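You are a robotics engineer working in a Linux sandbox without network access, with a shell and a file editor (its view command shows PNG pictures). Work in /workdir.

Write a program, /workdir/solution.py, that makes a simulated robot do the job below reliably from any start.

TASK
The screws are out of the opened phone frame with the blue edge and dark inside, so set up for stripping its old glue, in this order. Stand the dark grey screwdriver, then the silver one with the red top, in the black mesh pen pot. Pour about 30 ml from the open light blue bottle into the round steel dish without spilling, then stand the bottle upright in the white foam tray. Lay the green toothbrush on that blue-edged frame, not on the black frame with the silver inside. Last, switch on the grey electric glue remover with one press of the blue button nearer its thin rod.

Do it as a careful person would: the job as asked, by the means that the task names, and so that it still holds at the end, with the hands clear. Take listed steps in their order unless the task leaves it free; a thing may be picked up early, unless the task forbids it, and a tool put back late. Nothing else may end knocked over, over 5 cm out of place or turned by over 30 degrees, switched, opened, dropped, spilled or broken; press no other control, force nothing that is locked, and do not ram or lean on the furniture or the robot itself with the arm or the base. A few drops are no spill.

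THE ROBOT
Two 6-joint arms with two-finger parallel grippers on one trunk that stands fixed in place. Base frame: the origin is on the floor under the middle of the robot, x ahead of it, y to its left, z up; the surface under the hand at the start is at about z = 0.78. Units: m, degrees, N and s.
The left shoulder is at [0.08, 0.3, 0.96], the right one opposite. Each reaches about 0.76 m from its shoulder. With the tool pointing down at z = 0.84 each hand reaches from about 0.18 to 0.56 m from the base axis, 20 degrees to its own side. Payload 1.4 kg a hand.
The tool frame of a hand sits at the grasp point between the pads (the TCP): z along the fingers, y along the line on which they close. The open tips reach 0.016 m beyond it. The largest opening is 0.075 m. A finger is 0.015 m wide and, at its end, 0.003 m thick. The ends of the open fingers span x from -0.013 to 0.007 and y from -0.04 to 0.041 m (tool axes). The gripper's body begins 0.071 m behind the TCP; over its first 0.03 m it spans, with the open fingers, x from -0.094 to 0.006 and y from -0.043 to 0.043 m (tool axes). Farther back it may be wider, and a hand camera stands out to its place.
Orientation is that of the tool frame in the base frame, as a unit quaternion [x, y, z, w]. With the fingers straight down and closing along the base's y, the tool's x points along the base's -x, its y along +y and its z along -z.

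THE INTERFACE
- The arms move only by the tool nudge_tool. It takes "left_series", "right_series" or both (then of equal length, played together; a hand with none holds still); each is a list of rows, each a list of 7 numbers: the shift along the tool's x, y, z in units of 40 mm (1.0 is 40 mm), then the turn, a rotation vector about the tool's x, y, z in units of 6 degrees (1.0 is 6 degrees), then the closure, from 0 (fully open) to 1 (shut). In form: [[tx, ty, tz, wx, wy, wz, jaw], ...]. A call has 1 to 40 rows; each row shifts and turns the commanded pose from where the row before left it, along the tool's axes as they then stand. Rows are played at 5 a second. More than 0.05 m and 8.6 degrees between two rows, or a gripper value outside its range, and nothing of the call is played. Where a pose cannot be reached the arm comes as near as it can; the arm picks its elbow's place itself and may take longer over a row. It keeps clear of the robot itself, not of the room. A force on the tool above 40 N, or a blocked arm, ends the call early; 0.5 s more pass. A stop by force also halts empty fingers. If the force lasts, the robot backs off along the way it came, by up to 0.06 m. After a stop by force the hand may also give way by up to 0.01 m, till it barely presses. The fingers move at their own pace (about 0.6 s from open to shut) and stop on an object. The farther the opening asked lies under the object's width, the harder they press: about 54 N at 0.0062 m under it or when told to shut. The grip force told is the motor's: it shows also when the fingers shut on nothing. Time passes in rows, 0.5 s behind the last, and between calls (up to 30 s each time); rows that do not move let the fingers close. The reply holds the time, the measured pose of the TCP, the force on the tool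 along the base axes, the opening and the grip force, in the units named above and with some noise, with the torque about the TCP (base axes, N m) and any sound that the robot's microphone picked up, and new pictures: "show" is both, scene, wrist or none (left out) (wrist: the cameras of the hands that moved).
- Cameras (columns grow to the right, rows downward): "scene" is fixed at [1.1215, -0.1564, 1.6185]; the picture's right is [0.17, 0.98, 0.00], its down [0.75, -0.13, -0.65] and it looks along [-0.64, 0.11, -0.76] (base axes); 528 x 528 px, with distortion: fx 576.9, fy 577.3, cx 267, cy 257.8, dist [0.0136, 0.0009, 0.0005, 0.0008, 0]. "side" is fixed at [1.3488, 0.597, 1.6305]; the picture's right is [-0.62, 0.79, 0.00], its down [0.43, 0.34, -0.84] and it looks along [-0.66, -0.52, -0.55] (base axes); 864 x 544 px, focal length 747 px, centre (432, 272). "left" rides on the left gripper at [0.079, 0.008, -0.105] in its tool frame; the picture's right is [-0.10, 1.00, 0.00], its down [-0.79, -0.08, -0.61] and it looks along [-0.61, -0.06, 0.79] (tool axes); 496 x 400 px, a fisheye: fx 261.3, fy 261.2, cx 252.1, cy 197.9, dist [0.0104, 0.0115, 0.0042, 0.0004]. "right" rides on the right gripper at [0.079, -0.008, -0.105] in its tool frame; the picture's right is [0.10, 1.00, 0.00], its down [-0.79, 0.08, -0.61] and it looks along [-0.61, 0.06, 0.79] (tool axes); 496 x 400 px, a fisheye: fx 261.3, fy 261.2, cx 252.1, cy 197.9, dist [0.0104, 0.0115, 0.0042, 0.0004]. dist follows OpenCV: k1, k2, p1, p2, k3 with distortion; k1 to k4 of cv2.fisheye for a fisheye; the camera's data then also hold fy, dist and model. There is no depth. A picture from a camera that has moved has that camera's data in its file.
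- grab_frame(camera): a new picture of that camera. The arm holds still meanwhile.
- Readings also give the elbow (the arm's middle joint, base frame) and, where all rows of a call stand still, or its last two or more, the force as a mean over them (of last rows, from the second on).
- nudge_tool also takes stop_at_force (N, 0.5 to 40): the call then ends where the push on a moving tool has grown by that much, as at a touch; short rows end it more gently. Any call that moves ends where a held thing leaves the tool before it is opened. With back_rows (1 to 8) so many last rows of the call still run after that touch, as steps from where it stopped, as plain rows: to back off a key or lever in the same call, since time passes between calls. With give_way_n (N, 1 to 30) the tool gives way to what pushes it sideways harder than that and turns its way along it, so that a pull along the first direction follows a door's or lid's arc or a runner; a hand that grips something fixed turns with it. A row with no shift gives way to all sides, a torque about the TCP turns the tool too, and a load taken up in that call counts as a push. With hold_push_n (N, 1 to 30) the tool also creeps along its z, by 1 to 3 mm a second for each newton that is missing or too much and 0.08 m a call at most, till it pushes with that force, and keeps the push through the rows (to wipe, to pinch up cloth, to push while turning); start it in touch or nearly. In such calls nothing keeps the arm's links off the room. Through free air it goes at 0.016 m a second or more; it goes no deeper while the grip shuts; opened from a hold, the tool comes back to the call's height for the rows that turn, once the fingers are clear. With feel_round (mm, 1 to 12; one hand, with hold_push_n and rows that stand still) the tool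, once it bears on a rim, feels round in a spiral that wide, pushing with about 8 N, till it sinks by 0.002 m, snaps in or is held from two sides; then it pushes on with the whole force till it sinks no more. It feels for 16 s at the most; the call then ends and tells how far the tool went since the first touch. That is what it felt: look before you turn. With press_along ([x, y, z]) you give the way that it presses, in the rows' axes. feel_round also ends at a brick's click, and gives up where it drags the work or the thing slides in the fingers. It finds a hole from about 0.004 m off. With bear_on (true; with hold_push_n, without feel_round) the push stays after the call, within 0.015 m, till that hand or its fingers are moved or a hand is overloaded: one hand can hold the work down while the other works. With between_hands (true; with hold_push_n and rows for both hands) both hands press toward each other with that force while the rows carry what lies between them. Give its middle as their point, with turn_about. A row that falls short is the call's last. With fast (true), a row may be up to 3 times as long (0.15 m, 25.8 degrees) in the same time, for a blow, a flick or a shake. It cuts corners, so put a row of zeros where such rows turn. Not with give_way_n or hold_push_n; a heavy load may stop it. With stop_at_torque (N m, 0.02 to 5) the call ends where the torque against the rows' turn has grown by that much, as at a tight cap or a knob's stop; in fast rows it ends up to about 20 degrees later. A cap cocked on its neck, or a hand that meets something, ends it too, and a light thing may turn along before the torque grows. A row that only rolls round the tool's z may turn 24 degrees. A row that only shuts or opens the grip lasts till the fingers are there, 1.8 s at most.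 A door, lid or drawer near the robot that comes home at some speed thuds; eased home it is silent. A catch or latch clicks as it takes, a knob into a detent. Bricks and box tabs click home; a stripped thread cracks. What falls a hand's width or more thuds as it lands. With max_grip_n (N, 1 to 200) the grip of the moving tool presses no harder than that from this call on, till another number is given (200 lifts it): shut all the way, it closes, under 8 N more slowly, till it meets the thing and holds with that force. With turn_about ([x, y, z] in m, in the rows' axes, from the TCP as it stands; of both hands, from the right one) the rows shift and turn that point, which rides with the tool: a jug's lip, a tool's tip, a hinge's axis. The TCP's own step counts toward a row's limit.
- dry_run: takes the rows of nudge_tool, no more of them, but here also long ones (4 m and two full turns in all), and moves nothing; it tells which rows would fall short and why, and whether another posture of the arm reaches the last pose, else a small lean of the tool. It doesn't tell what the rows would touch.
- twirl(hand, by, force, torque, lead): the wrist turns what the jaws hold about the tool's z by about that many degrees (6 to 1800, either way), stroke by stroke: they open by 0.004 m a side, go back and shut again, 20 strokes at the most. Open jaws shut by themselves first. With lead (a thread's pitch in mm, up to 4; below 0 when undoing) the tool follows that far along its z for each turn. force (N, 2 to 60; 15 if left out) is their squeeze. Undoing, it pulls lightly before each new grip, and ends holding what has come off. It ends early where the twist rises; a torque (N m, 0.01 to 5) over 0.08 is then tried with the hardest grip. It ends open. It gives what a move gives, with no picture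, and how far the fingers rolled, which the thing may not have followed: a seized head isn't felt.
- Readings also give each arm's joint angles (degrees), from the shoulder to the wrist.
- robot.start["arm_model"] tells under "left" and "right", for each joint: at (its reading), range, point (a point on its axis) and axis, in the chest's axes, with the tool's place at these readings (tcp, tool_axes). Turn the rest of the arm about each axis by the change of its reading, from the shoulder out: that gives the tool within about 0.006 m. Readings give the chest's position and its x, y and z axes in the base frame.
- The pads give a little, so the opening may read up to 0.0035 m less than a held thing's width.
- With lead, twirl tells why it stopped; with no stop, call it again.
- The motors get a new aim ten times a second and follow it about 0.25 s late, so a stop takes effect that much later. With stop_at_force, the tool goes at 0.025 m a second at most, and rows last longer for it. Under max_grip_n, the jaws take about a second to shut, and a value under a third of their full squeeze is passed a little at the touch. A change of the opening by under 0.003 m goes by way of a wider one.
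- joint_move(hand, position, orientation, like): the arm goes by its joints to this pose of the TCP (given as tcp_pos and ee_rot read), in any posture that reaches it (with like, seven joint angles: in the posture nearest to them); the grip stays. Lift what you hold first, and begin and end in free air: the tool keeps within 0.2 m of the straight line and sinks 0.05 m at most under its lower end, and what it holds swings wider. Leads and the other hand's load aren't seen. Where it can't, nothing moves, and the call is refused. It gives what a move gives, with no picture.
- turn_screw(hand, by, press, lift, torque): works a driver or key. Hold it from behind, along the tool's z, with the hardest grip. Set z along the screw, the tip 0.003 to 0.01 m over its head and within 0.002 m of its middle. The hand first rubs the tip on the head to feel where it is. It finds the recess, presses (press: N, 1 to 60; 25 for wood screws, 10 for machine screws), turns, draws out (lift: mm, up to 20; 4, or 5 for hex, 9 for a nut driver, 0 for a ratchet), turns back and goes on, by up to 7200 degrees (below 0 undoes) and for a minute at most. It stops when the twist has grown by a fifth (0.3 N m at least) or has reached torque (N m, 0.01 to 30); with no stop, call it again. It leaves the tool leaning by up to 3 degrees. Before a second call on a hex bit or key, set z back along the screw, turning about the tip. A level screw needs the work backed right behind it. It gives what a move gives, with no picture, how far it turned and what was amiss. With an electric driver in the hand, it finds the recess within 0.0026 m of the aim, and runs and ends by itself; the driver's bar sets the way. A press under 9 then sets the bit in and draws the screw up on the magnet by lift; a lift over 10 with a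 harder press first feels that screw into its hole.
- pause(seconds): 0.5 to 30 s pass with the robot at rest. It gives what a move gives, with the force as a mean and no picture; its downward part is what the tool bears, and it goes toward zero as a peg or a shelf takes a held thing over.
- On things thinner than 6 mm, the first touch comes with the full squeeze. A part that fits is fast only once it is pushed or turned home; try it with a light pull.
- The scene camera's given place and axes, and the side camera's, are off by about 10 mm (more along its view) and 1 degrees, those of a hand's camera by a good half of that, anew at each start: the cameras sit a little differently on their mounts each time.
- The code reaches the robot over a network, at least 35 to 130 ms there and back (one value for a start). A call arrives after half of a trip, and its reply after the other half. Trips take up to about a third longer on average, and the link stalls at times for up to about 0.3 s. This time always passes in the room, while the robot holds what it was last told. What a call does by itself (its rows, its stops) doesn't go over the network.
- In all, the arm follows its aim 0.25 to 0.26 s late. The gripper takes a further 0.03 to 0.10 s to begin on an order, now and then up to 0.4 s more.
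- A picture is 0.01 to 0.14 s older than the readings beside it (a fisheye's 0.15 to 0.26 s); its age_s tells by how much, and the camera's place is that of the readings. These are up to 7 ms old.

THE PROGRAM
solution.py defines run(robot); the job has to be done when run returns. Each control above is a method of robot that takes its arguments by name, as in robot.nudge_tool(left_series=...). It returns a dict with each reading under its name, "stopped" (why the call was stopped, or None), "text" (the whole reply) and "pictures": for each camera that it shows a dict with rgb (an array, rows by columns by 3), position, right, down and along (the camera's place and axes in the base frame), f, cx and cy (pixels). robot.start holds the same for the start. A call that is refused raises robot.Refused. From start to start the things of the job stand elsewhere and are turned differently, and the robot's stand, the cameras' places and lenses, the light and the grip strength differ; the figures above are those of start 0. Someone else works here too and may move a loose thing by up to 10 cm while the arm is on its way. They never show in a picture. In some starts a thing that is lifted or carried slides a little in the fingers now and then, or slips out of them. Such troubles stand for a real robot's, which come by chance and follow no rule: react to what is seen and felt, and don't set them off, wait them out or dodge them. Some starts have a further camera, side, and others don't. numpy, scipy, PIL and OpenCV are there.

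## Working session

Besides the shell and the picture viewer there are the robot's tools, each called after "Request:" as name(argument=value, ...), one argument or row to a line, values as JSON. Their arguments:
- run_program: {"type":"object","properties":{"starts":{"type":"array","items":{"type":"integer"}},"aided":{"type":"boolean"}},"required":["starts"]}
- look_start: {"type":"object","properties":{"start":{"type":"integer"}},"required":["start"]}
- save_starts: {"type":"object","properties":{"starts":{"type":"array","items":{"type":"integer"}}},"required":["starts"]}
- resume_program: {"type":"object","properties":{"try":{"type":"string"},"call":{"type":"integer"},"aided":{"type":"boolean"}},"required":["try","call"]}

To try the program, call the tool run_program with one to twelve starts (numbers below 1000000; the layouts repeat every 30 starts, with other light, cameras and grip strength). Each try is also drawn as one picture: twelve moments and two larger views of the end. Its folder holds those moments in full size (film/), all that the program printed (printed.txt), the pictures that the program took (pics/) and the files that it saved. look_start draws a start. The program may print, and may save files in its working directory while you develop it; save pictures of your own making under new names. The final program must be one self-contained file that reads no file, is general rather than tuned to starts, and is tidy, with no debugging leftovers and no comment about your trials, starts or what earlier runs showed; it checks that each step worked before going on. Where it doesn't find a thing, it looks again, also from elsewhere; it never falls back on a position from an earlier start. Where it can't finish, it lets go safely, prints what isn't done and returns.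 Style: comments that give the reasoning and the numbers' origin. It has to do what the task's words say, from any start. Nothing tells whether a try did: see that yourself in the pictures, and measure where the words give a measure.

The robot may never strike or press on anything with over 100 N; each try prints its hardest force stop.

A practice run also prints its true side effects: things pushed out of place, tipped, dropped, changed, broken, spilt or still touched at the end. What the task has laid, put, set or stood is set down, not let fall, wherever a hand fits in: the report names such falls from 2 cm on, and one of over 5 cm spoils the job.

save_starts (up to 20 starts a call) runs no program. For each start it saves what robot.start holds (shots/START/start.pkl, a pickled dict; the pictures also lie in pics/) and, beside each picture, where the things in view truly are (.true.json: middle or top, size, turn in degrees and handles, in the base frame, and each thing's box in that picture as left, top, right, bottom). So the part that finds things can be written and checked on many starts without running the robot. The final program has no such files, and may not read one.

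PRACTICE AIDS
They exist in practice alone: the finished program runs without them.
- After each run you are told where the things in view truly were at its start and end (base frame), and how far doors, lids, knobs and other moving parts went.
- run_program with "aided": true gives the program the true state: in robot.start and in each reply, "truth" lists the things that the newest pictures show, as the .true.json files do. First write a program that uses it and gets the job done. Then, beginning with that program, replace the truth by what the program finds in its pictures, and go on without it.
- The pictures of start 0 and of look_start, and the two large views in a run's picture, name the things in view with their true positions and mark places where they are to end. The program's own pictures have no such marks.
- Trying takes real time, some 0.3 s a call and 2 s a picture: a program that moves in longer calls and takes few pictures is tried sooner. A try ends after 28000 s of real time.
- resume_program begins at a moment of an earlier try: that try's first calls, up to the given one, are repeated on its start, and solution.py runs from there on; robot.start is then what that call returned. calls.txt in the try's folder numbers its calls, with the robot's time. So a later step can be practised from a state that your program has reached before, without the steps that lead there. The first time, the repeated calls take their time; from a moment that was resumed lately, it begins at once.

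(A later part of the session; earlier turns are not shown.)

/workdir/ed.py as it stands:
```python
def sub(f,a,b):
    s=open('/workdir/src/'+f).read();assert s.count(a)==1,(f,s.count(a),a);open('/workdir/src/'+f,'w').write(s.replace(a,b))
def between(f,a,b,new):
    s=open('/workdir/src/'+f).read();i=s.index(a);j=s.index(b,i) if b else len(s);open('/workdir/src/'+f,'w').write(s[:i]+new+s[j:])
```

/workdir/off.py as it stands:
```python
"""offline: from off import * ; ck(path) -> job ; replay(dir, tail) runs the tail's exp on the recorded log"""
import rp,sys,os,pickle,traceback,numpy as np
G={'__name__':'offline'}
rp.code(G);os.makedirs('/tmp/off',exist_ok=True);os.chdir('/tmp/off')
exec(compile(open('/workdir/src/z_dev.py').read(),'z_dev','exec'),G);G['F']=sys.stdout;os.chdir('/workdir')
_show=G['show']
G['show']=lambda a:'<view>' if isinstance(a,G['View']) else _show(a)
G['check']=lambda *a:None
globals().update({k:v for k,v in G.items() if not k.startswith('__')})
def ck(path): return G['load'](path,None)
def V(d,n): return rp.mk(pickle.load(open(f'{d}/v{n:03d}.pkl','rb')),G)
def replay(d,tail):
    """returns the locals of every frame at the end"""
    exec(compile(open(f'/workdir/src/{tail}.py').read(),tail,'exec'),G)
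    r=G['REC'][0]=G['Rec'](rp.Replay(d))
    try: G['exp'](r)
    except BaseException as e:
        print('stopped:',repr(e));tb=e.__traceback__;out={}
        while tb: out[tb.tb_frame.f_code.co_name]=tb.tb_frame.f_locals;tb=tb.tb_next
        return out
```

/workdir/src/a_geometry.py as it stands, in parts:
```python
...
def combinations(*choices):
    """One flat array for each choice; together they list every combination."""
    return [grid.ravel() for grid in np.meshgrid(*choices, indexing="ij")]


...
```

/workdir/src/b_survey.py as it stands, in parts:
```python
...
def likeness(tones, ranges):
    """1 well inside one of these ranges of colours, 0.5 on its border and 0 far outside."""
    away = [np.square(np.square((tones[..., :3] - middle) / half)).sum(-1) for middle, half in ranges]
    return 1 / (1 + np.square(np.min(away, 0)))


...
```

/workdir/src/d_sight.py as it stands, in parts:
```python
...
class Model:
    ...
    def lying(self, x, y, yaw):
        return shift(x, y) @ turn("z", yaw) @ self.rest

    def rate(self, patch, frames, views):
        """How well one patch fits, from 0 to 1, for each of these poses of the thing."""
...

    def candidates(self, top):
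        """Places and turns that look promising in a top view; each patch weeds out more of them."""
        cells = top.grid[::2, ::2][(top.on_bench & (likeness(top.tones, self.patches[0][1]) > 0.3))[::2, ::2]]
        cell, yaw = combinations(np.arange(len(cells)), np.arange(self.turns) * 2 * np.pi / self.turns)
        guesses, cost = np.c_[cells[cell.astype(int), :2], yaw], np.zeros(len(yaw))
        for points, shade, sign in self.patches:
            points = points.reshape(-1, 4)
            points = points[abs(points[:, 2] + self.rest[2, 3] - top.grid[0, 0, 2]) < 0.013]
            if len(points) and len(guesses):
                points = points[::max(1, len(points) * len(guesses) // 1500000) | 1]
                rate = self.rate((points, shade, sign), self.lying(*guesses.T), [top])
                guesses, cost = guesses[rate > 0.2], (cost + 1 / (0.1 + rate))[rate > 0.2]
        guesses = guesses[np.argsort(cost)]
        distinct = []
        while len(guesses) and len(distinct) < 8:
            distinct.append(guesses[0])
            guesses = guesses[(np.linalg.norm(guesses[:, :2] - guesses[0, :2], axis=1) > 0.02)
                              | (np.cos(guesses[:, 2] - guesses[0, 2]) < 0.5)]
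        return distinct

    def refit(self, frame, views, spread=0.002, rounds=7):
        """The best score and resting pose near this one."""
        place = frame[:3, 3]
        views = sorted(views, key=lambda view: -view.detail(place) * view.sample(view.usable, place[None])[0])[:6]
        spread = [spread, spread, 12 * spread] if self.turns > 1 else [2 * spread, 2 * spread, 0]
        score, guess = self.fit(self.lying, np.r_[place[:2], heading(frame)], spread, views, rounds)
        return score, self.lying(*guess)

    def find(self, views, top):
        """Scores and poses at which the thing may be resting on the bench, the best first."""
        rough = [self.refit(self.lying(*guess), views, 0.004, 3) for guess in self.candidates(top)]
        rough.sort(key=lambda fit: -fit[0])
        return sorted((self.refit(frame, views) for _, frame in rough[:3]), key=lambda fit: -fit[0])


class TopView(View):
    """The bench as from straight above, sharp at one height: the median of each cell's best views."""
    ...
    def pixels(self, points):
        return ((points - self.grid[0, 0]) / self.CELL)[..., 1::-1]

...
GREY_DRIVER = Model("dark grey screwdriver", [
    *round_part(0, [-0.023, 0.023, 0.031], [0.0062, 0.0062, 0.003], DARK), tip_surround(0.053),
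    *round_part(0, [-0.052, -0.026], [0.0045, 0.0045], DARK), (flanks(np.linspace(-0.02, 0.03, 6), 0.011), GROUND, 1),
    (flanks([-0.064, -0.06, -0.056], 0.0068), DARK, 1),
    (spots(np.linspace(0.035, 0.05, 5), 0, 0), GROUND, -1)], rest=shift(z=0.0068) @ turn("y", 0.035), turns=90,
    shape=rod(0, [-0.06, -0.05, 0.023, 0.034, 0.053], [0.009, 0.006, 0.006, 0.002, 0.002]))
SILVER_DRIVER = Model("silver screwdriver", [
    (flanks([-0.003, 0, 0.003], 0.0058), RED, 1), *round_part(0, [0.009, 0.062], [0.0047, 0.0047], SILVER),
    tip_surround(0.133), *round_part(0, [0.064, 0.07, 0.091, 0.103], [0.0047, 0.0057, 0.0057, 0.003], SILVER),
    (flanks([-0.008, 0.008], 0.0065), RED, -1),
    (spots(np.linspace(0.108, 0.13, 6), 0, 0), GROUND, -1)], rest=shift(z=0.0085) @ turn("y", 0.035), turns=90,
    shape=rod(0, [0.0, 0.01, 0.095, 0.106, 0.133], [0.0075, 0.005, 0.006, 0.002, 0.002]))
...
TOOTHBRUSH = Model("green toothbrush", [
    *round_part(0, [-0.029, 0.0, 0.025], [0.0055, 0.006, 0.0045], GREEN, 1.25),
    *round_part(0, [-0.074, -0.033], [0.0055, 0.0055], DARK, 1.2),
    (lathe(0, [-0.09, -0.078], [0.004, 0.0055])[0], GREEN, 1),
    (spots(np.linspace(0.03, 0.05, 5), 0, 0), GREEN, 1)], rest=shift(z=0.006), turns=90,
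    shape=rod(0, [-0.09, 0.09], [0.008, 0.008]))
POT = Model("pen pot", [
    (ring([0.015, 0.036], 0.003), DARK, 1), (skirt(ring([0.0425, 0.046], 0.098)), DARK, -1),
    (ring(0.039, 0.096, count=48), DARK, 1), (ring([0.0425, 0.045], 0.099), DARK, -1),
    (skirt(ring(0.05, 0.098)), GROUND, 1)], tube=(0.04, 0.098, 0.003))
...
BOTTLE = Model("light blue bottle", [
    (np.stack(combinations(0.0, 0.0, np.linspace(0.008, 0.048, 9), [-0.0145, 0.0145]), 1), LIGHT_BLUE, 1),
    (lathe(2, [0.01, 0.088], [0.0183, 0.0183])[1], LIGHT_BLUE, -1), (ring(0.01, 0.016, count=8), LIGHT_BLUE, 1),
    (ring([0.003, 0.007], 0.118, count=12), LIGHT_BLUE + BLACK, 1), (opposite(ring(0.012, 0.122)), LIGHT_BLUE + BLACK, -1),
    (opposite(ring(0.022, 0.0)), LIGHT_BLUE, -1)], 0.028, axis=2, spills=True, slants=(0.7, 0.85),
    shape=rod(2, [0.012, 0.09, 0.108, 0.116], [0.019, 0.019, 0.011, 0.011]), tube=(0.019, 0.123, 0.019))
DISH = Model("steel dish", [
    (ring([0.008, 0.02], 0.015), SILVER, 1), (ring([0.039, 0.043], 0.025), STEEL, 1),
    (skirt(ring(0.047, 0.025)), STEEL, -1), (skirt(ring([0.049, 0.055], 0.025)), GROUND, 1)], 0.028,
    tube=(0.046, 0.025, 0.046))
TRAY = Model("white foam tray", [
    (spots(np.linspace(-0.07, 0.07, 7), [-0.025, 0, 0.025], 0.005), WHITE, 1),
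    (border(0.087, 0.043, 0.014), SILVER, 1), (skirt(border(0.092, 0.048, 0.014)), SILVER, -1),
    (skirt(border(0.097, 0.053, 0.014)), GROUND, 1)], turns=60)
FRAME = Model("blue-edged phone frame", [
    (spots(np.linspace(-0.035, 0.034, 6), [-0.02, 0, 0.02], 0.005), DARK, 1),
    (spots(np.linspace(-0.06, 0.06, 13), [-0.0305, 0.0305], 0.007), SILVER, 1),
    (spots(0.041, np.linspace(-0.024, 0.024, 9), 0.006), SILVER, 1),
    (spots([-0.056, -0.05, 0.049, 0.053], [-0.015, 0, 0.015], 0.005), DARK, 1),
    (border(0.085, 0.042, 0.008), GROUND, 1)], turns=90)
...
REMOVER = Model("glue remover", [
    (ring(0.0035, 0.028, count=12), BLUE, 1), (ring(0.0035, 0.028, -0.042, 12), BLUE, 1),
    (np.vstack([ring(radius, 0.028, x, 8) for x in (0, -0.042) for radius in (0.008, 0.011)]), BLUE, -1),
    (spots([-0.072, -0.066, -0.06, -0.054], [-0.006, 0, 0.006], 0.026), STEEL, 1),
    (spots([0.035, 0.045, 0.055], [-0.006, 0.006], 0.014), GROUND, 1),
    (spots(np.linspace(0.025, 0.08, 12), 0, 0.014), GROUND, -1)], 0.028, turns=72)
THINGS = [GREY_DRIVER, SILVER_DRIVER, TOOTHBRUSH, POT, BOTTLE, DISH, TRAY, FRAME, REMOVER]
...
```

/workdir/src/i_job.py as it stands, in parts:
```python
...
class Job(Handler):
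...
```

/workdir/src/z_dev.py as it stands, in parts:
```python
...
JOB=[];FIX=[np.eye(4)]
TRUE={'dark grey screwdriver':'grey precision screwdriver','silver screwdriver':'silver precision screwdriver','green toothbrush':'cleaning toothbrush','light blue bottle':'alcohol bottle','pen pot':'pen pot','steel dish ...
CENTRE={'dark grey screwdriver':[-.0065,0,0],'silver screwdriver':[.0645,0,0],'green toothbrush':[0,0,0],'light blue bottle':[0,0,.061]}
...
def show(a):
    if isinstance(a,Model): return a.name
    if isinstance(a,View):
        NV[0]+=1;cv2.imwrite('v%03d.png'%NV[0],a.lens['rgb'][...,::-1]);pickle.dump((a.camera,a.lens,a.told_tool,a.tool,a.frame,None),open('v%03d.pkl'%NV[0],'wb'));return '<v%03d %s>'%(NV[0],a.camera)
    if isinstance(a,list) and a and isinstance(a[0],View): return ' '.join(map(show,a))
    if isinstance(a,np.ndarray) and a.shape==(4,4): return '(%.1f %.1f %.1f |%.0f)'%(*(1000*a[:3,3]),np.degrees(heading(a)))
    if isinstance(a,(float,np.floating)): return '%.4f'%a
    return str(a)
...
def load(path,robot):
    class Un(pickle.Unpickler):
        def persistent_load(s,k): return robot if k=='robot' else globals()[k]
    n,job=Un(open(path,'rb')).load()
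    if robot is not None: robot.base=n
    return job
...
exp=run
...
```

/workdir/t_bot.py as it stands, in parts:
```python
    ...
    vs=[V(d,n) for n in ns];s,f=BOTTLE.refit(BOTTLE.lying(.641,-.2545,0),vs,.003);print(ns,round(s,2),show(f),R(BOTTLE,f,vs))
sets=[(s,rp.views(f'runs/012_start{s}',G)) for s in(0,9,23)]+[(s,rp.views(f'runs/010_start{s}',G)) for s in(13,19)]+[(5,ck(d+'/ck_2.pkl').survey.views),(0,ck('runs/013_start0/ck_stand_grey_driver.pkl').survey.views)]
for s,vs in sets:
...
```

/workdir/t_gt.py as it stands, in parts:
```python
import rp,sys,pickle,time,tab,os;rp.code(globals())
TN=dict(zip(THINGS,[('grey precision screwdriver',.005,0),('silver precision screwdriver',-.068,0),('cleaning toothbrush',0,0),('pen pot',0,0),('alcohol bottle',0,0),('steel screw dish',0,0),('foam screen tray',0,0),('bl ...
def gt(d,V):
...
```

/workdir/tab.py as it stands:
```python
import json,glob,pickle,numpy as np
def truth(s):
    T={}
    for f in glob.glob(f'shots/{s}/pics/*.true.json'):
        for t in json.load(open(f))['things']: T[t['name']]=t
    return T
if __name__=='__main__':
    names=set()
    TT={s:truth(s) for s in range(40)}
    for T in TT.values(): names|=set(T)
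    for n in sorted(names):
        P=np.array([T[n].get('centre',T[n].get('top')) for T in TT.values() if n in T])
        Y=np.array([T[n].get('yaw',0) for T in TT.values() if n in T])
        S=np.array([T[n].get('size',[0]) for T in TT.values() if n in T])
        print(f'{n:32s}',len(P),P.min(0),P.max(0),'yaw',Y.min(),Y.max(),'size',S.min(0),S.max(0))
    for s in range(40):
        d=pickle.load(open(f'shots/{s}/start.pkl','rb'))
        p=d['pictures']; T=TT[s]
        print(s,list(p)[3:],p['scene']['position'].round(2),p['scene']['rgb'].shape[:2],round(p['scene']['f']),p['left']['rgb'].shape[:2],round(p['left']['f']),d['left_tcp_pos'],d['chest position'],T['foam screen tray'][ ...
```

View /workdir/view/s.png

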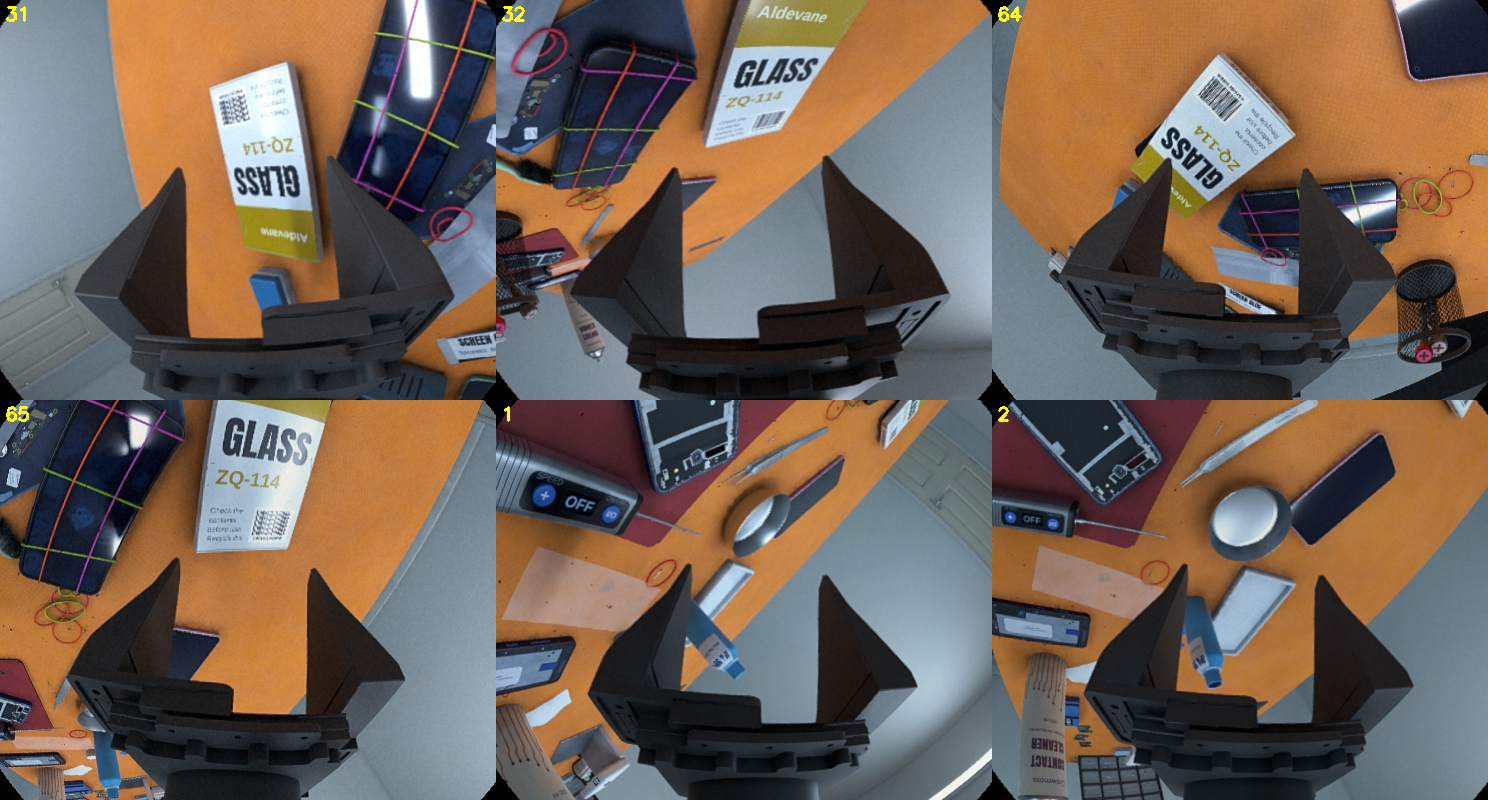

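```bash
cd /workdir && cat > t_dish.py <<'EOF'
from off import *
import tab,glob,time
R=lambda m,f,vs:[round(float(m.rate(q,f[None],vs)[0]),2) for q in m.patches]
ims=[]
for d,s in [(f'runs/023_start{s}',s) for s in (1,15,2,5)]:
    j=ck(d+'/ck_2.pkl');vs=j.survey.views;top=TopView(vs,.028,*Job.EXTENT)
    c=tab.truth(s)['steel screw dish']['centre']
    off=j.places[FRAME][:2,3]-tab.truth(s)['blue phone frame']['centre'][:2]
    a,f=DISH.refit(DISH.lying(*(c[:2]+off),0),vs,.004)
    print(s,show(f),R(DISH,f,[top]),[(1000*g[:2]).round().tolist() for g in DISH.candidates(top)])
    u=top.pixels(f[:3,3]).astype(int);t=top.tones[u[1]-50:u[1]+50,u[0]-50:u[0]+50]
    g=t[...,0]-(t[...,1]+t[...,2])/3;im=np.exp(np.dstack([g+t[...,2],g,g+t[...,1]]))-4
    ims.append(cv2.resize(im.clip(0,255).astype(np.uint8),None,fx=3,fy=3))
cv2.imwrite('view/s.png',np.hstack(ims))
EOF
python3 t_dish.py | sed 's/ 780.0 |0//g'
```

```text
1 (601.5 -139.6) [0.98, 0.97, 0.18, 0.31] [[443.0, -342.0], [515.0, -453.0], [770.0, 165.0], [719.0, -192.0], [431.0, -453.0], [761.0, 186.0], [512.0, 351.0], [398.0, -51.0]]
15 (341.2 -580.6) [0.97, 0.94, 0.34, 0.39] [[641.0, -453.0], [596.0, -168.0], [263.0, -774.0], [488.0, -549.0], [563.0, -156.0], [887.0, 306.0], [497.0, -567.0], [626.0, -261.0]]
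2 (636.0 -146.7) [0.99, 0.98, 0.29, 0.38] [[410.0, -69.0], [500.0, -471.0], [377.0, -348.0], [611.0, 282.0], [563.0, 324.0], [638.0, -162.0], [434.0, -453.0], [383.0, -369.0]]
5 (607.9 -118.7) [0.96, 0.94, 0.37, 0.39] [[452.0, -342.0], [734.0, -183.0], [392.0, -333.0], [620.0, -123.0], [761.0, 198.0], [452.0, -435.0], [770.0, 180.0], [524.0, -429.0]]
```

View /workdir/view/s.png

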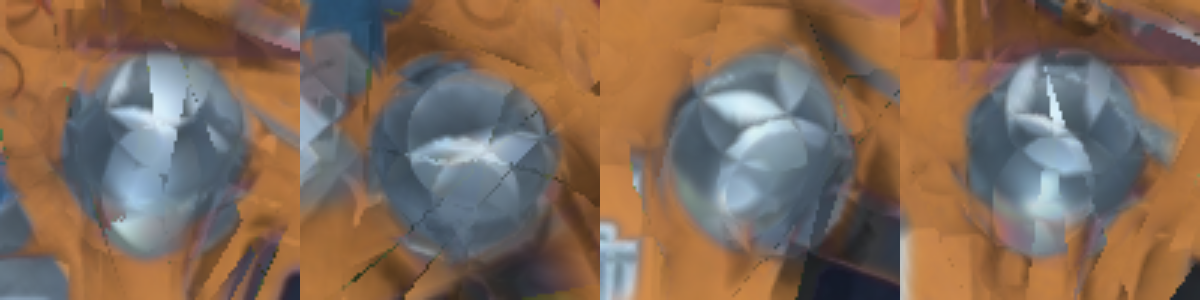

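```bash
cd /workdir && python3 - <<'EOF'
from ed import *
between('d_sight.py','    def candidates(','        guesses = guesses[np.argsort(cost)]','''    def candidates(self, views, top):
        """Places and turns that look promising; each patch weeds out more of them.

        A top view is enough for flat things. It smears the tall, round ones, but those need no turns.
        """
        cells = top.grid[::2, ::2][(top.on_bench & (likeness(top.tones, self.patches[0][1]) > 0.3))[::2, ::2]]
        cell, yaw = combinations(np.arange(len(cells)), np.arange(self.turns) * 2 * np.pi / self.turns)
        guesses, cost = np.c_[cells[cell.astype(int), :2], yaw], np.zeros(len(yaw))
        views, least = ([top], 0.2) if self.turns > 1 else (views, 0.45)
        for points, shade, sign in self.patches:
            if self.turns > 1:
                points = points.reshape(-1, 4)
                points = points[abs(points[:, 2] + self.rest[2, 3] - top.grid[0, 0, 2]) < 0.013]
            if len(points) and len(guesses):
                points = points[..., ::max(1, points.size * len(guesses) * len(views) // (12000000 - 6000000 * (self.turns > 1))) | 1, :]
                rate = self.rate((points, shade, sign), self.lying(*guesses.T), views)
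                guesses, cost = guesses[rate > least], (cost + 1 / (0.1 + rate))[rate > least]
''')
sub('d_sight.py','self.candidates(top)]','self.candidates(views, top)]')
EOF
cat > t_all.py <<'EOF'
from off import *
import tab,glob,time,sys
R=lambda m,f,vs:[round(float(m.rate(q,f[None],vs)[0]),2) for q in m.patches]
NAME={GREY_DRIVER:('grey precision screwdriver',0),SILVER_DRIVER:('silver precision screwdriver',-.069),TOOTHBRUSH:('cleaning toothbrush',0),POT:('pen pot',0),BOTTLE:('alcohol bottle',0),DISH:('steel screw dish',0),TRAY:('foam screen tray',0),FRAME:('blue phone frame',0),REMOVER:('glue remover power button',0)}
def true(m,s):
    T=tab.truth(s%30 if s>39 else s);n,o=NAME[m]
    if n not in T: t=T['electric glue remover'];o=.033
    else: t=T[n]
    y=np.radians(t.get('yaw',0));return np.array(t.get('centre',t.get('top')))[:2]+o*np.array([np.cos(y),np.sin(y)])
def sets():
    for s in(0,9,23): yield s,rp.views(f'runs/012_start{s}',G)
    for s in(13,19): yield s,rp.views(f'runs/010_start{s}',G)
    for p in sorted(glob.glob('runs/02[3-9]_start*/ck_2.pkl')): yield int(p.split('start')[1].split('/')[0]),ck(p).survey.views
if __name__=='__main__':
  ms=[globals()[n] for n in sys.argv[2:]] or THINGS
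  for s,vs in sets():
    if sys.argv[1]=='scene': vs=vs[:1]
    if sys.argv[1]=='fixed': vs=[v for v in vs if v.tool is None]
    tops={l:TopView(vs,l,*Job.EXTENT) for l in {m.level for m in ms}};o=[]
    for m in ms:
        t0=time.time();r=m.find(vs,tops[m.level]);c=true(m,s)
        good=[a for a,f in r if np.linalg.norm(f[:2,3]-c)<.04];bad=[a for a,f in r if np.linalg.norm(f[:2,3]-c)>=.04]
        o.append('%s %.2f/%.2f%s %.0fs'%(m.name[:6],max(good,default=0),max(bad,default=0),'!!' if max(good,default=0)<=max(bad,default=0) else '',time.time()-t0))
    print(s,' | '.join(o),flush=True)
EOF
(python3 t_all.py all POT BOTTLE DISH > o0.txt &  python3 t_all.py scene POT BOTTLE DISH > o1.txt; wait); cat o0.txt; echo; cat o1.txt
```

```text
0 pen po 0.86/0.64 2s | light  0.95/0.69 3s | steel  0.90/0.00 2s
9 pen po 0.82/0.67 2s | light  0.94/0.00 3s | steel  0.90/0.00 2s
23 pen po 0.83/0.00 2s | light  0.90/0.68 3s | steel  0.89/0.75 2s
13 pen po 0.81/0.00 2s | light  0.96/0.67 2s | steel  0.87/0.75 2s
19 pen po 0.82/0.68 2s | light  0.88/0.65 3s | steel  0.92/0.00 2s
1 pen po 0.81/0.66 2s | light  0.90/0.61 3s | steel  0.85/0.00 2s
15 pen po 0.72/0.00 2s | light  0.91/0.00 3s | steel  0.85/0.74 1s
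2 pen po 0.78/0.68 2s | light  0.91/0.70 3s | steel  0.88/0.00 2s
5 pen po 0.82/0.00 2s | light  0.90/0.60 3s | steel  0.88/0.00 2s

0 pen po 0.73/0.67 0s | light  0.95/0.70 0s | steel  0.94/0.81 0s
9 pen po 0.73/0.70 0s | light  0.92/0.73 0s | steel  0.92/0.76 0s
23 pen po 0.69/0.70!! 0s | light  0.77/0.67 0s | steel  0.93/0.77 0s
13 pen po 0.00/0.77!! 0s | light  0.96/0.77 0s | steel  0.87/0.83 0s
19 pen po 0.00/0.70!! 0s | light  0.92/0.72 0s | steel  0.93/0.81 0s
1 pen po 0.66/0.66 0s | light  0.93/0.69 0s | steel  0.93/0.78 0s
15 pen po 0.00/0.64!! 0s | light  0.86/0.74 0s | steel  0.82/0.78 0s
2 pen po 0.00/0.69!! 0s | light  0.80/0.69 0s | steel  0.92/0.75 0s
5 pen po 0.00/0.62!! 0s | light  0.81/0.00 0s | steel  0.94/0.80 0s
```

```bash
cd /workdir && cat > t_false.py <<'EOF'
from t_all import *
import re
for d in sys.argv[1:]:
    s=int(d.split('start')[1]);seen=[]
    for l in open(d+'/out.txt'):
        m=re.search(r'locate (.*?) (0\.\d+) \((\S+) (\S+) .*<v(\d+) \w+> <v(\d+)',l)
        if not m: continue
        c=np.array([float(m[3]),float(m[4])])/1000
        if any(np.linalg.norm(c-o)<.03 for o in seen): continue
        seen.append(c);vs=[V(d,int(m[5])),V(d,int(m[6]))]
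        tops={lv:TopView(vs,lv,c-.2,c+.2) for lv in (.007,.028)}
        for mod in THINGS:
            r=[(a,f) for a,f in mod.find(vs,tops[mod.level]) if np.linalg.norm(f[:2,3]-true(mod,s))>.045]
            if r and r[0][0]>.62: print(mod.name,'%.2f'%r[0][0],d[5:],m[5],show(r[0][1]),R(mod,r[0][1],vs),flush=True)
EOF
(python3 t_false.py runs/023_start1 runs/023_start2 runs/021_start5 > o0.txt 2>&1 &  python3 t_false.py runs/023_start5 runs/023_start15 > o1.txt 2>&1 &) ; python3 - <<'EOF'
import pickle,numpy as np
np.set_printoptions(suppress=True,precision=3,linewidth=200)
L=pickle.load(open('/workdir/runs/023_start15/log.pkl','rb'))
for i in list(range(46,51))+list(range(78,85))+list(range(126,132)):
    n,k,r=L[i]
    print(i,n,{a:(len(v) if isinstance(v,list) else v) for a,v in k.items()},r.get('time'),r.get('right_tcp_pos'),r.get('right_joint angles'),r.get('right_ft_force'),r.get('stopped'),[x for x in r if 'reach' in x or 'short' in x])
EOF
```

```text
46 nudge_tool {'left_series': 27} 138.9 [0.2654, -0.2976, 1.0991] [0.9, -27.6, 0.0, 100.0, 75.0, 90.5, 1.1] [0.5, 0.0, -2.2] None []
47 nudge_tool {'left_series': 1, 'show': 'wrist'} 139.7 [0.2654, -0.2976, 1.0991] [0.9, -27.6, 0.0, 100.0, 75.0, 90.5, 1.1] [0.2, -1.0, -2.4] None []
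48 nudge_tool {'left_series': 18} 145.7 [0.2653, -0.2977, 1.0994] [0.9, -27.7, 0.0, 100.0, 75.0, 90.5, 1.1] [0.6, -0.4, -0.3] None []
49 nudge_tool {'right_series': 11} 152.9 [0.3861, -0.2485, 0.8611] [9.5, 17.9, 0.0, 110.3, 48.4, 77.1, -70.2] [1.2, 0.7, 0.0] None []
50 nudge_tool {'right_series': 1, 'show': 'wrist'} 153.6 [0.3819, -0.2516, 0.8554] [9.5, 18.5, 0.0, 110.9, 48.4, 77.9, -70.2] [0.8, 0.0, 0.9] None []
78 nudge_tool {'right_series': 9} 209.5 [0.3837, -0.3048, 0.9058] [30.5, 19.4, 0.0, 134.8, 23.2, 153.5, -94.4] [1.3, 2.1, 0.0] None []
79 nudge_tool {'right_series': 1} 210.3 [0.3844, -0.3041, 0.904] [30.8, 20.7, 0.0, 135.6, 20.4, 155.4, -94.8] [-1.9, -3.5, 4.9] None []
80 nudge_tool {'right_series': 1} 211.1 [0.3843, -0.3051, 0.9035] [30.7, 21.3, 0.0, 135.3, 20.5, 156.1, -94.5] [-2.1, -3.5, 3.7] None []
81 nudge_tool {'right_series': 1} 212.0 [0.385, -0.3045, 0.9031] [30.7, 21.4, 0.0, 135.4, 20.3, 156.1, -95.0] [-1.5, -3.0, 5.4] None []
82 joint_move {'hand': 'right', 'position': 3, 'orientation': 4, 'like': 7} 212.8 [0.3859, -0.3042, 0.9043] [30.7, 21.4, 0.0, 135.5, 19.6, 156.4, -95.4] [-0.3, 0.7, 0.0] None []
83 nudge_tool {'right_series': 4} 214.2 [0.3855, -0.3049, 0.9384] [30.6, 14.9, 0.0, 133.3, 28.7, 156.4, -95.6] [-0.4, 0.3, -2.4] None []
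84 nudge_tool {'right_series': 31} 221.4 [0.2625, -0.2964, 1.099] [0.8, -27.7, 0.0, 99.9, 75.7, 90.1, 1.0] [-1.8, 0.8, -5.0] None []
126 nudge_tool {'right_series': 1} 283.3 [0.3899, -0.3165, 0.904] [23.0, 12.3, 0.0, 127.1, 36.9, 132.4, -96.8] [-0.4, 0.6, 4.4] None []
127 nudge_tool {'right_series': 1} 284.0 [0.3903, -0.3166, 0.9034] [23.2, 12.8, 0.0, 127.1, 36.7, 133.1, -96.8] [-1.7, -1.4, 5.8] None []
128 nudge_tool {'right_series': 1} 284.8 [0.3902, -0.3171, 0.9031] [23.1, 12.8, 0.0, 127.2, 36.6, 133.1, -96.8] [-1.2, 0.2, 8.1] None []
129 nudge_tool {'right_series': 1} 285.6 [0.3907, -0.3168, 0.9024] [23.3, 12.8, 0.0, 127.7, 35.8, 133.4, -97.3] [-0.7, -1.4, 6.0] None []
130 joint_move {'hand': 'right', 'position': 3, 'orientation': 4, 'like': 7} 286.4 [0.391, -0.3178, 0.9037] [23.1, 12.8, 0.0, 127.7, 35.7, 133.8, -97.3] [0.2, 1.3, -1.1] None []
131 nudge_tool {'right_series': 4} 287.8 [0.3897, -0.319, 0.9387] [23.1, 8.4, 0.0, 123.6, 44.8, 133.8, -97.5] [0.1, 0.3, -2.9] None []
```

View /workdir/runs/023_start15/film.png

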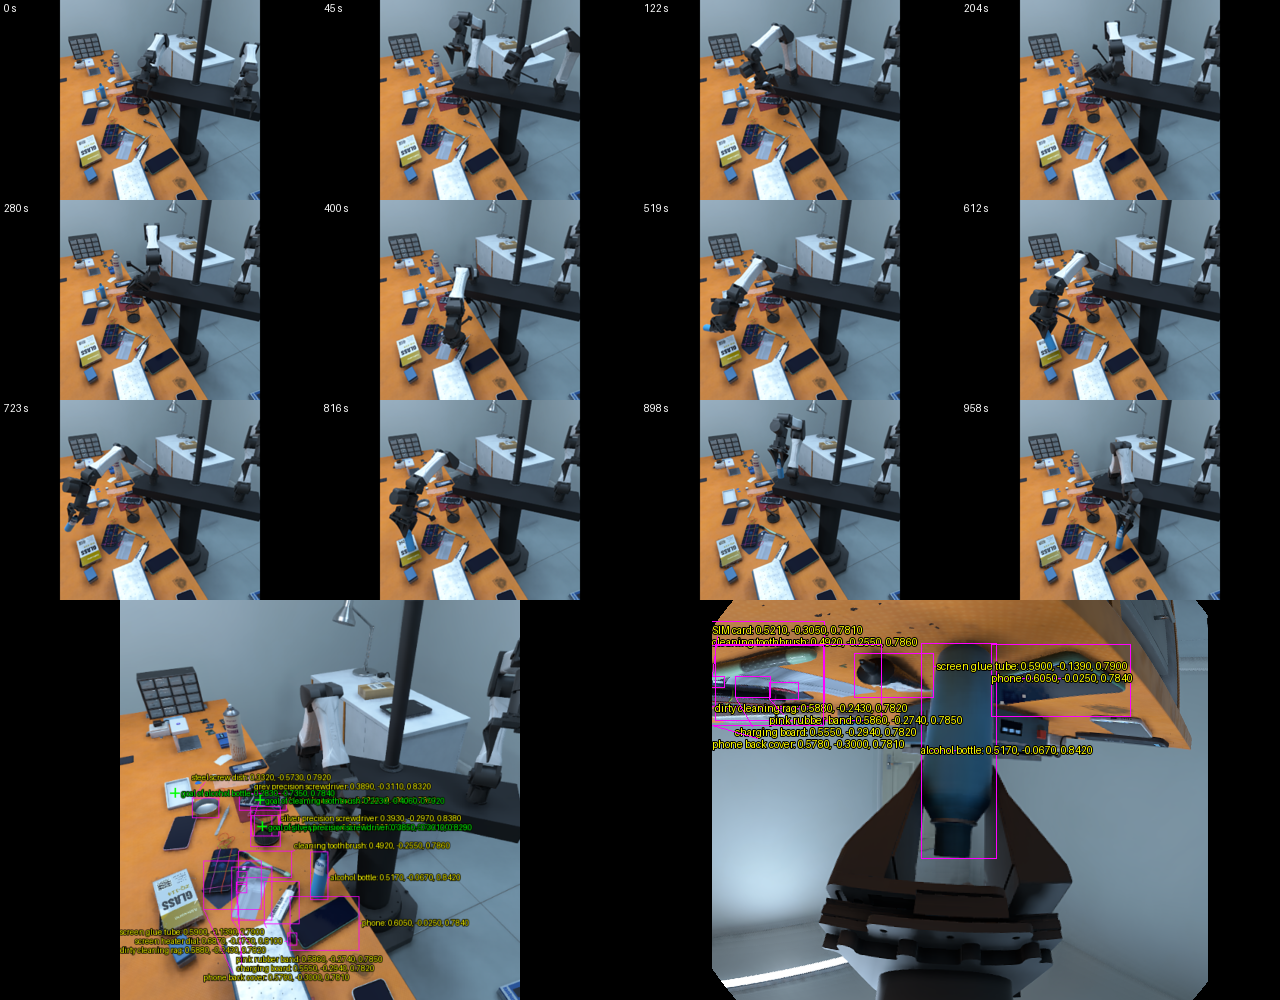

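```bash
cd /workdir && grep -n "held\]" runs/023_start15/out.txt | sed -n '1,22p' | cut -d: -f2 | tr '\n' ';' | sed 's/  */ /g'; echo; tail -22 runs/023_start15/out.txt | cut -c1-130; grep -h "hover\|locate.*driver\|locate.*brush\| put " runs/023_start{1,2,5}/out.txt | cut -c14-120
```

```text
 [held] 56 err [-16. 3. 4.] tilt 4 2.4 w 0.0172; [held] 57 err [-16. 3. 4.] tilt 4 2.4 w 0.017; [held] 58 err [-19. 3. 5.] tilt 72 71.6 w 0.017; [held] 59 err [-19. 2. 5.] tilt 72 71.6 w 0.017; [held] 62 err [-16. 1. 4.] tilt 21 19.6 w 0.017; [held] 63 err [-15. -1. 6.] tilt 43 28.3 w 0.017; [held] 64 err [-14. -1. 6.] tilt 43 28.3 w 0.017; [held] 65 err [-12. -2. 6.] tilt 44 4.2 w 0.017; [held] 66 err [-12. -2. 6.] tilt 44 4.2 w 0.017; [held] 69 err [-15. -5. 1.] tilt 43 27.0 w 0.017; [held] 70 err [-16. -5. 1.] tilt 43 27.0 w 0.017; [held] 71 err [-11. -0. 3.] tilt 60 4.6 w 0.017; [held] 72 err [-11. -0. 3.] tilt 60 4.6 w 0.017; [held] 73 err [-18. 2. 3.] tilt 72 69.1 w 0.0172; [held] 74 err [-17. 5. 4.] tilt 78 77.9 w 0.017; [held] 75 err [-17. 5. 4.] tilt 78 77.9 w 0.017; [held] 78 err [-15. 5. 4.] tilt 78 77.8 w 0.017; [held] 84 err [-16. 1. 3.] tilt 23 20.0 w 0.017; [held] 87 err [-13. -2. 1.] tilt 4 2.3 w 0.017; [held] 89 err [-14. -2. 3.] tilt 4 1.9 w 0.017; [held] 93 err [-14. -1. 1.] tilt 4 1.9 w 0.017; [held] 94 err [-12. -1. 4.] tilt 6 1.8 w 0.0291;
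 459   95 2869 way light blue bottle right 1.2168 [5145.625]
   [held] 460 err [11. -4. 10.] tilt 22 0.6 w 0.0347
   [held] 462 err [11. -4. 10.] tilt 23 0.4 w 0.0347
 462   95 2889 hold light blue bottle 0.0347 <v146 right> (59.3 -0.0 35.4 |73)
 466   95 2900 SETBACK the right arm did not finish its move (held back)
   [held] 468 err [11.  2. 15.] tilt 4 26.9 w 0.0347
 470   97 2921 way light blue bottle right 1.2170 [4753.278]
   [held] 471 err [11. -3.  9.] tilt 21 0.7 w 0.0347
   [held] 472 err [11. -4.  9.] tilt 21 0.8 w 0.0347
 472   97 2941 hold light blue bottle 0.0347 <v147 right> (59.3 -0.0 35.4 |73)
 476   97 2952 SETBACK the right arm did not finish its move (held back)
   [held] 478 err [11.  2. 13.] tilt 5 26.9 w 0.0347
 480   98 2972 way light blue bottle right 1.2170 [3728.713]
   [held] 481 err [10. -4.  9.] tilt 21 0.4 w 0.0347
   [held] 484 err [11. -4.  8.] tilt 22 0.1 w 0.0347
 484   98 2993 hold light blue bottle 0.0347 <v148 right> (59.3 -0.0 35.4 |73)
 488   98 3004 SETBACK the right arm did not finish its move (held back)
   [held] 490 err [11.  2. 14.] tilt 5 27.0 w 0.0347
 492   99 3026 way light blue bottle right 1.2168 [1759.976]
   [held] 493 err [12. -2.  8.] tilt 21 0.4 w 0.0347
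   [held] 495 err [10. -5.  9.] tilt 21 0.5 w 0.0347
 495   99 3047 hold light blue bottle 0.0347 <v149 right> (59.3 -0.0 35.4 |73)
7 locate dark grey screwdriver 0.8493 (390.9 213.1 786.8 |124) <v003 left> <v004 left>
0 hover dark grey screwdriver 0.7578 (391.7 208.8 786.8 |125) 0.0046 <v005 left>
1 put dark grey screwdriver 0.0009 0.0173 <v011 left>
9 locate silver screwdriver 0.9537 (539.9 344.8 788.5 |-149) <v018 left> <v019 left>
5 hover silver screwdriver 0.9741 (539.8 346.3 788.5 |-149) 0.0016 <v020 left>
3 put silver screwdriver 0.0014 0.0083 <v026 left>
7 locate dark grey screwdriver 0.8991 (405.9 194.4 786.8 |123) <v003 left> <v004 left>
2 hover dark grey screwdriver 0.9245 (408.3 191.2 786.8 |123) 0.0040 <v005 left>
8 put dark grey screwdriver 0.0005 0.0169 <v011 left>
4 locate silver screwdriver 0.9372 (562.3 322.5 788.5 |-150) <v018 left> <v019 left>
2 hover silver screwdriver 0.9656 (563.8 323.4 788.5 |-150) 0.0018 <v020 left>
8 put silver screwdriver 0.0008 0.0086 <v026 left>
7 hover light blue bottle 0.9376 (629.5 -285.8 780.0 |0) 0.0059 <v037 right>
4 put light blue bottle 0.0012 0.0353 <v073 right>
6 locate green toothbrush 0.8330 (541.5 193.4 786.0 |-58) <v080 left> <v081 left>
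2 hover green toothbrush 0.9414 (540.2 190.6 786.0 |-58) 0.0032 <v082 left>
4 put green toothbrush 0.0012 0.0126 <v088 left>
5 hover glue remover 0.9828 (451.0 -189.1 780.0 |0) 0.0013 <v095 right>
5 locate dark grey screwdriver 0.8537 (387.4 220.7 786.8 |126) <v003 left> <v004 left>
8 hover dark grey screwdriver 0.8378 (388.2 219.5 786.8 |127) 0.0022 <v005 left>
4 put dark grey screwdriver 0.0013 0.0125 <v008 left>
9 locate dark grey screwdriver 0.9229 (390.0 344.5 786.8 |-112) <v009 left> <v010 left>
2 hover dark grey screwdriver 0.9541 (390.0 345.4 786.8 |-113) 0.0010 <v011 left>
6 put dark grey screwdriver 0.0013 0.0172 <v017 left>
5 locate silver screwdriver 0.8764 (532.2 360.2 788.5 |-146) <v024 left> <v025 left>
3 hover silver screwdriver 0.9726 (531.6 358.8 788.5 |-147) 0.0022 <v026 left>
5 put silver screwdriver 0.0004 0.0086 <v032 left>
3 hover light blue bottle 0.9497 (640.0 -254.6 780.0 |0) 0.0011 <v043 right>
6 put light blue bottle 0.0045 0.0351 <v072 right>
8 locate green toothbrush 0.9364 (519.6 228.2 786.0 |-54) <v079 left> <v080 left>
5 hover green toothbrush 0.9345 (519.7 225.6 786.0 |-54) 0.0028 <v081 left>
0 put green toothbrush 0.0008 0.0125 <v087 left>
7 hover glue remover 0.9820 (455.7 -159.3 780.0 |5) 0.0016 <v094 right>
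```

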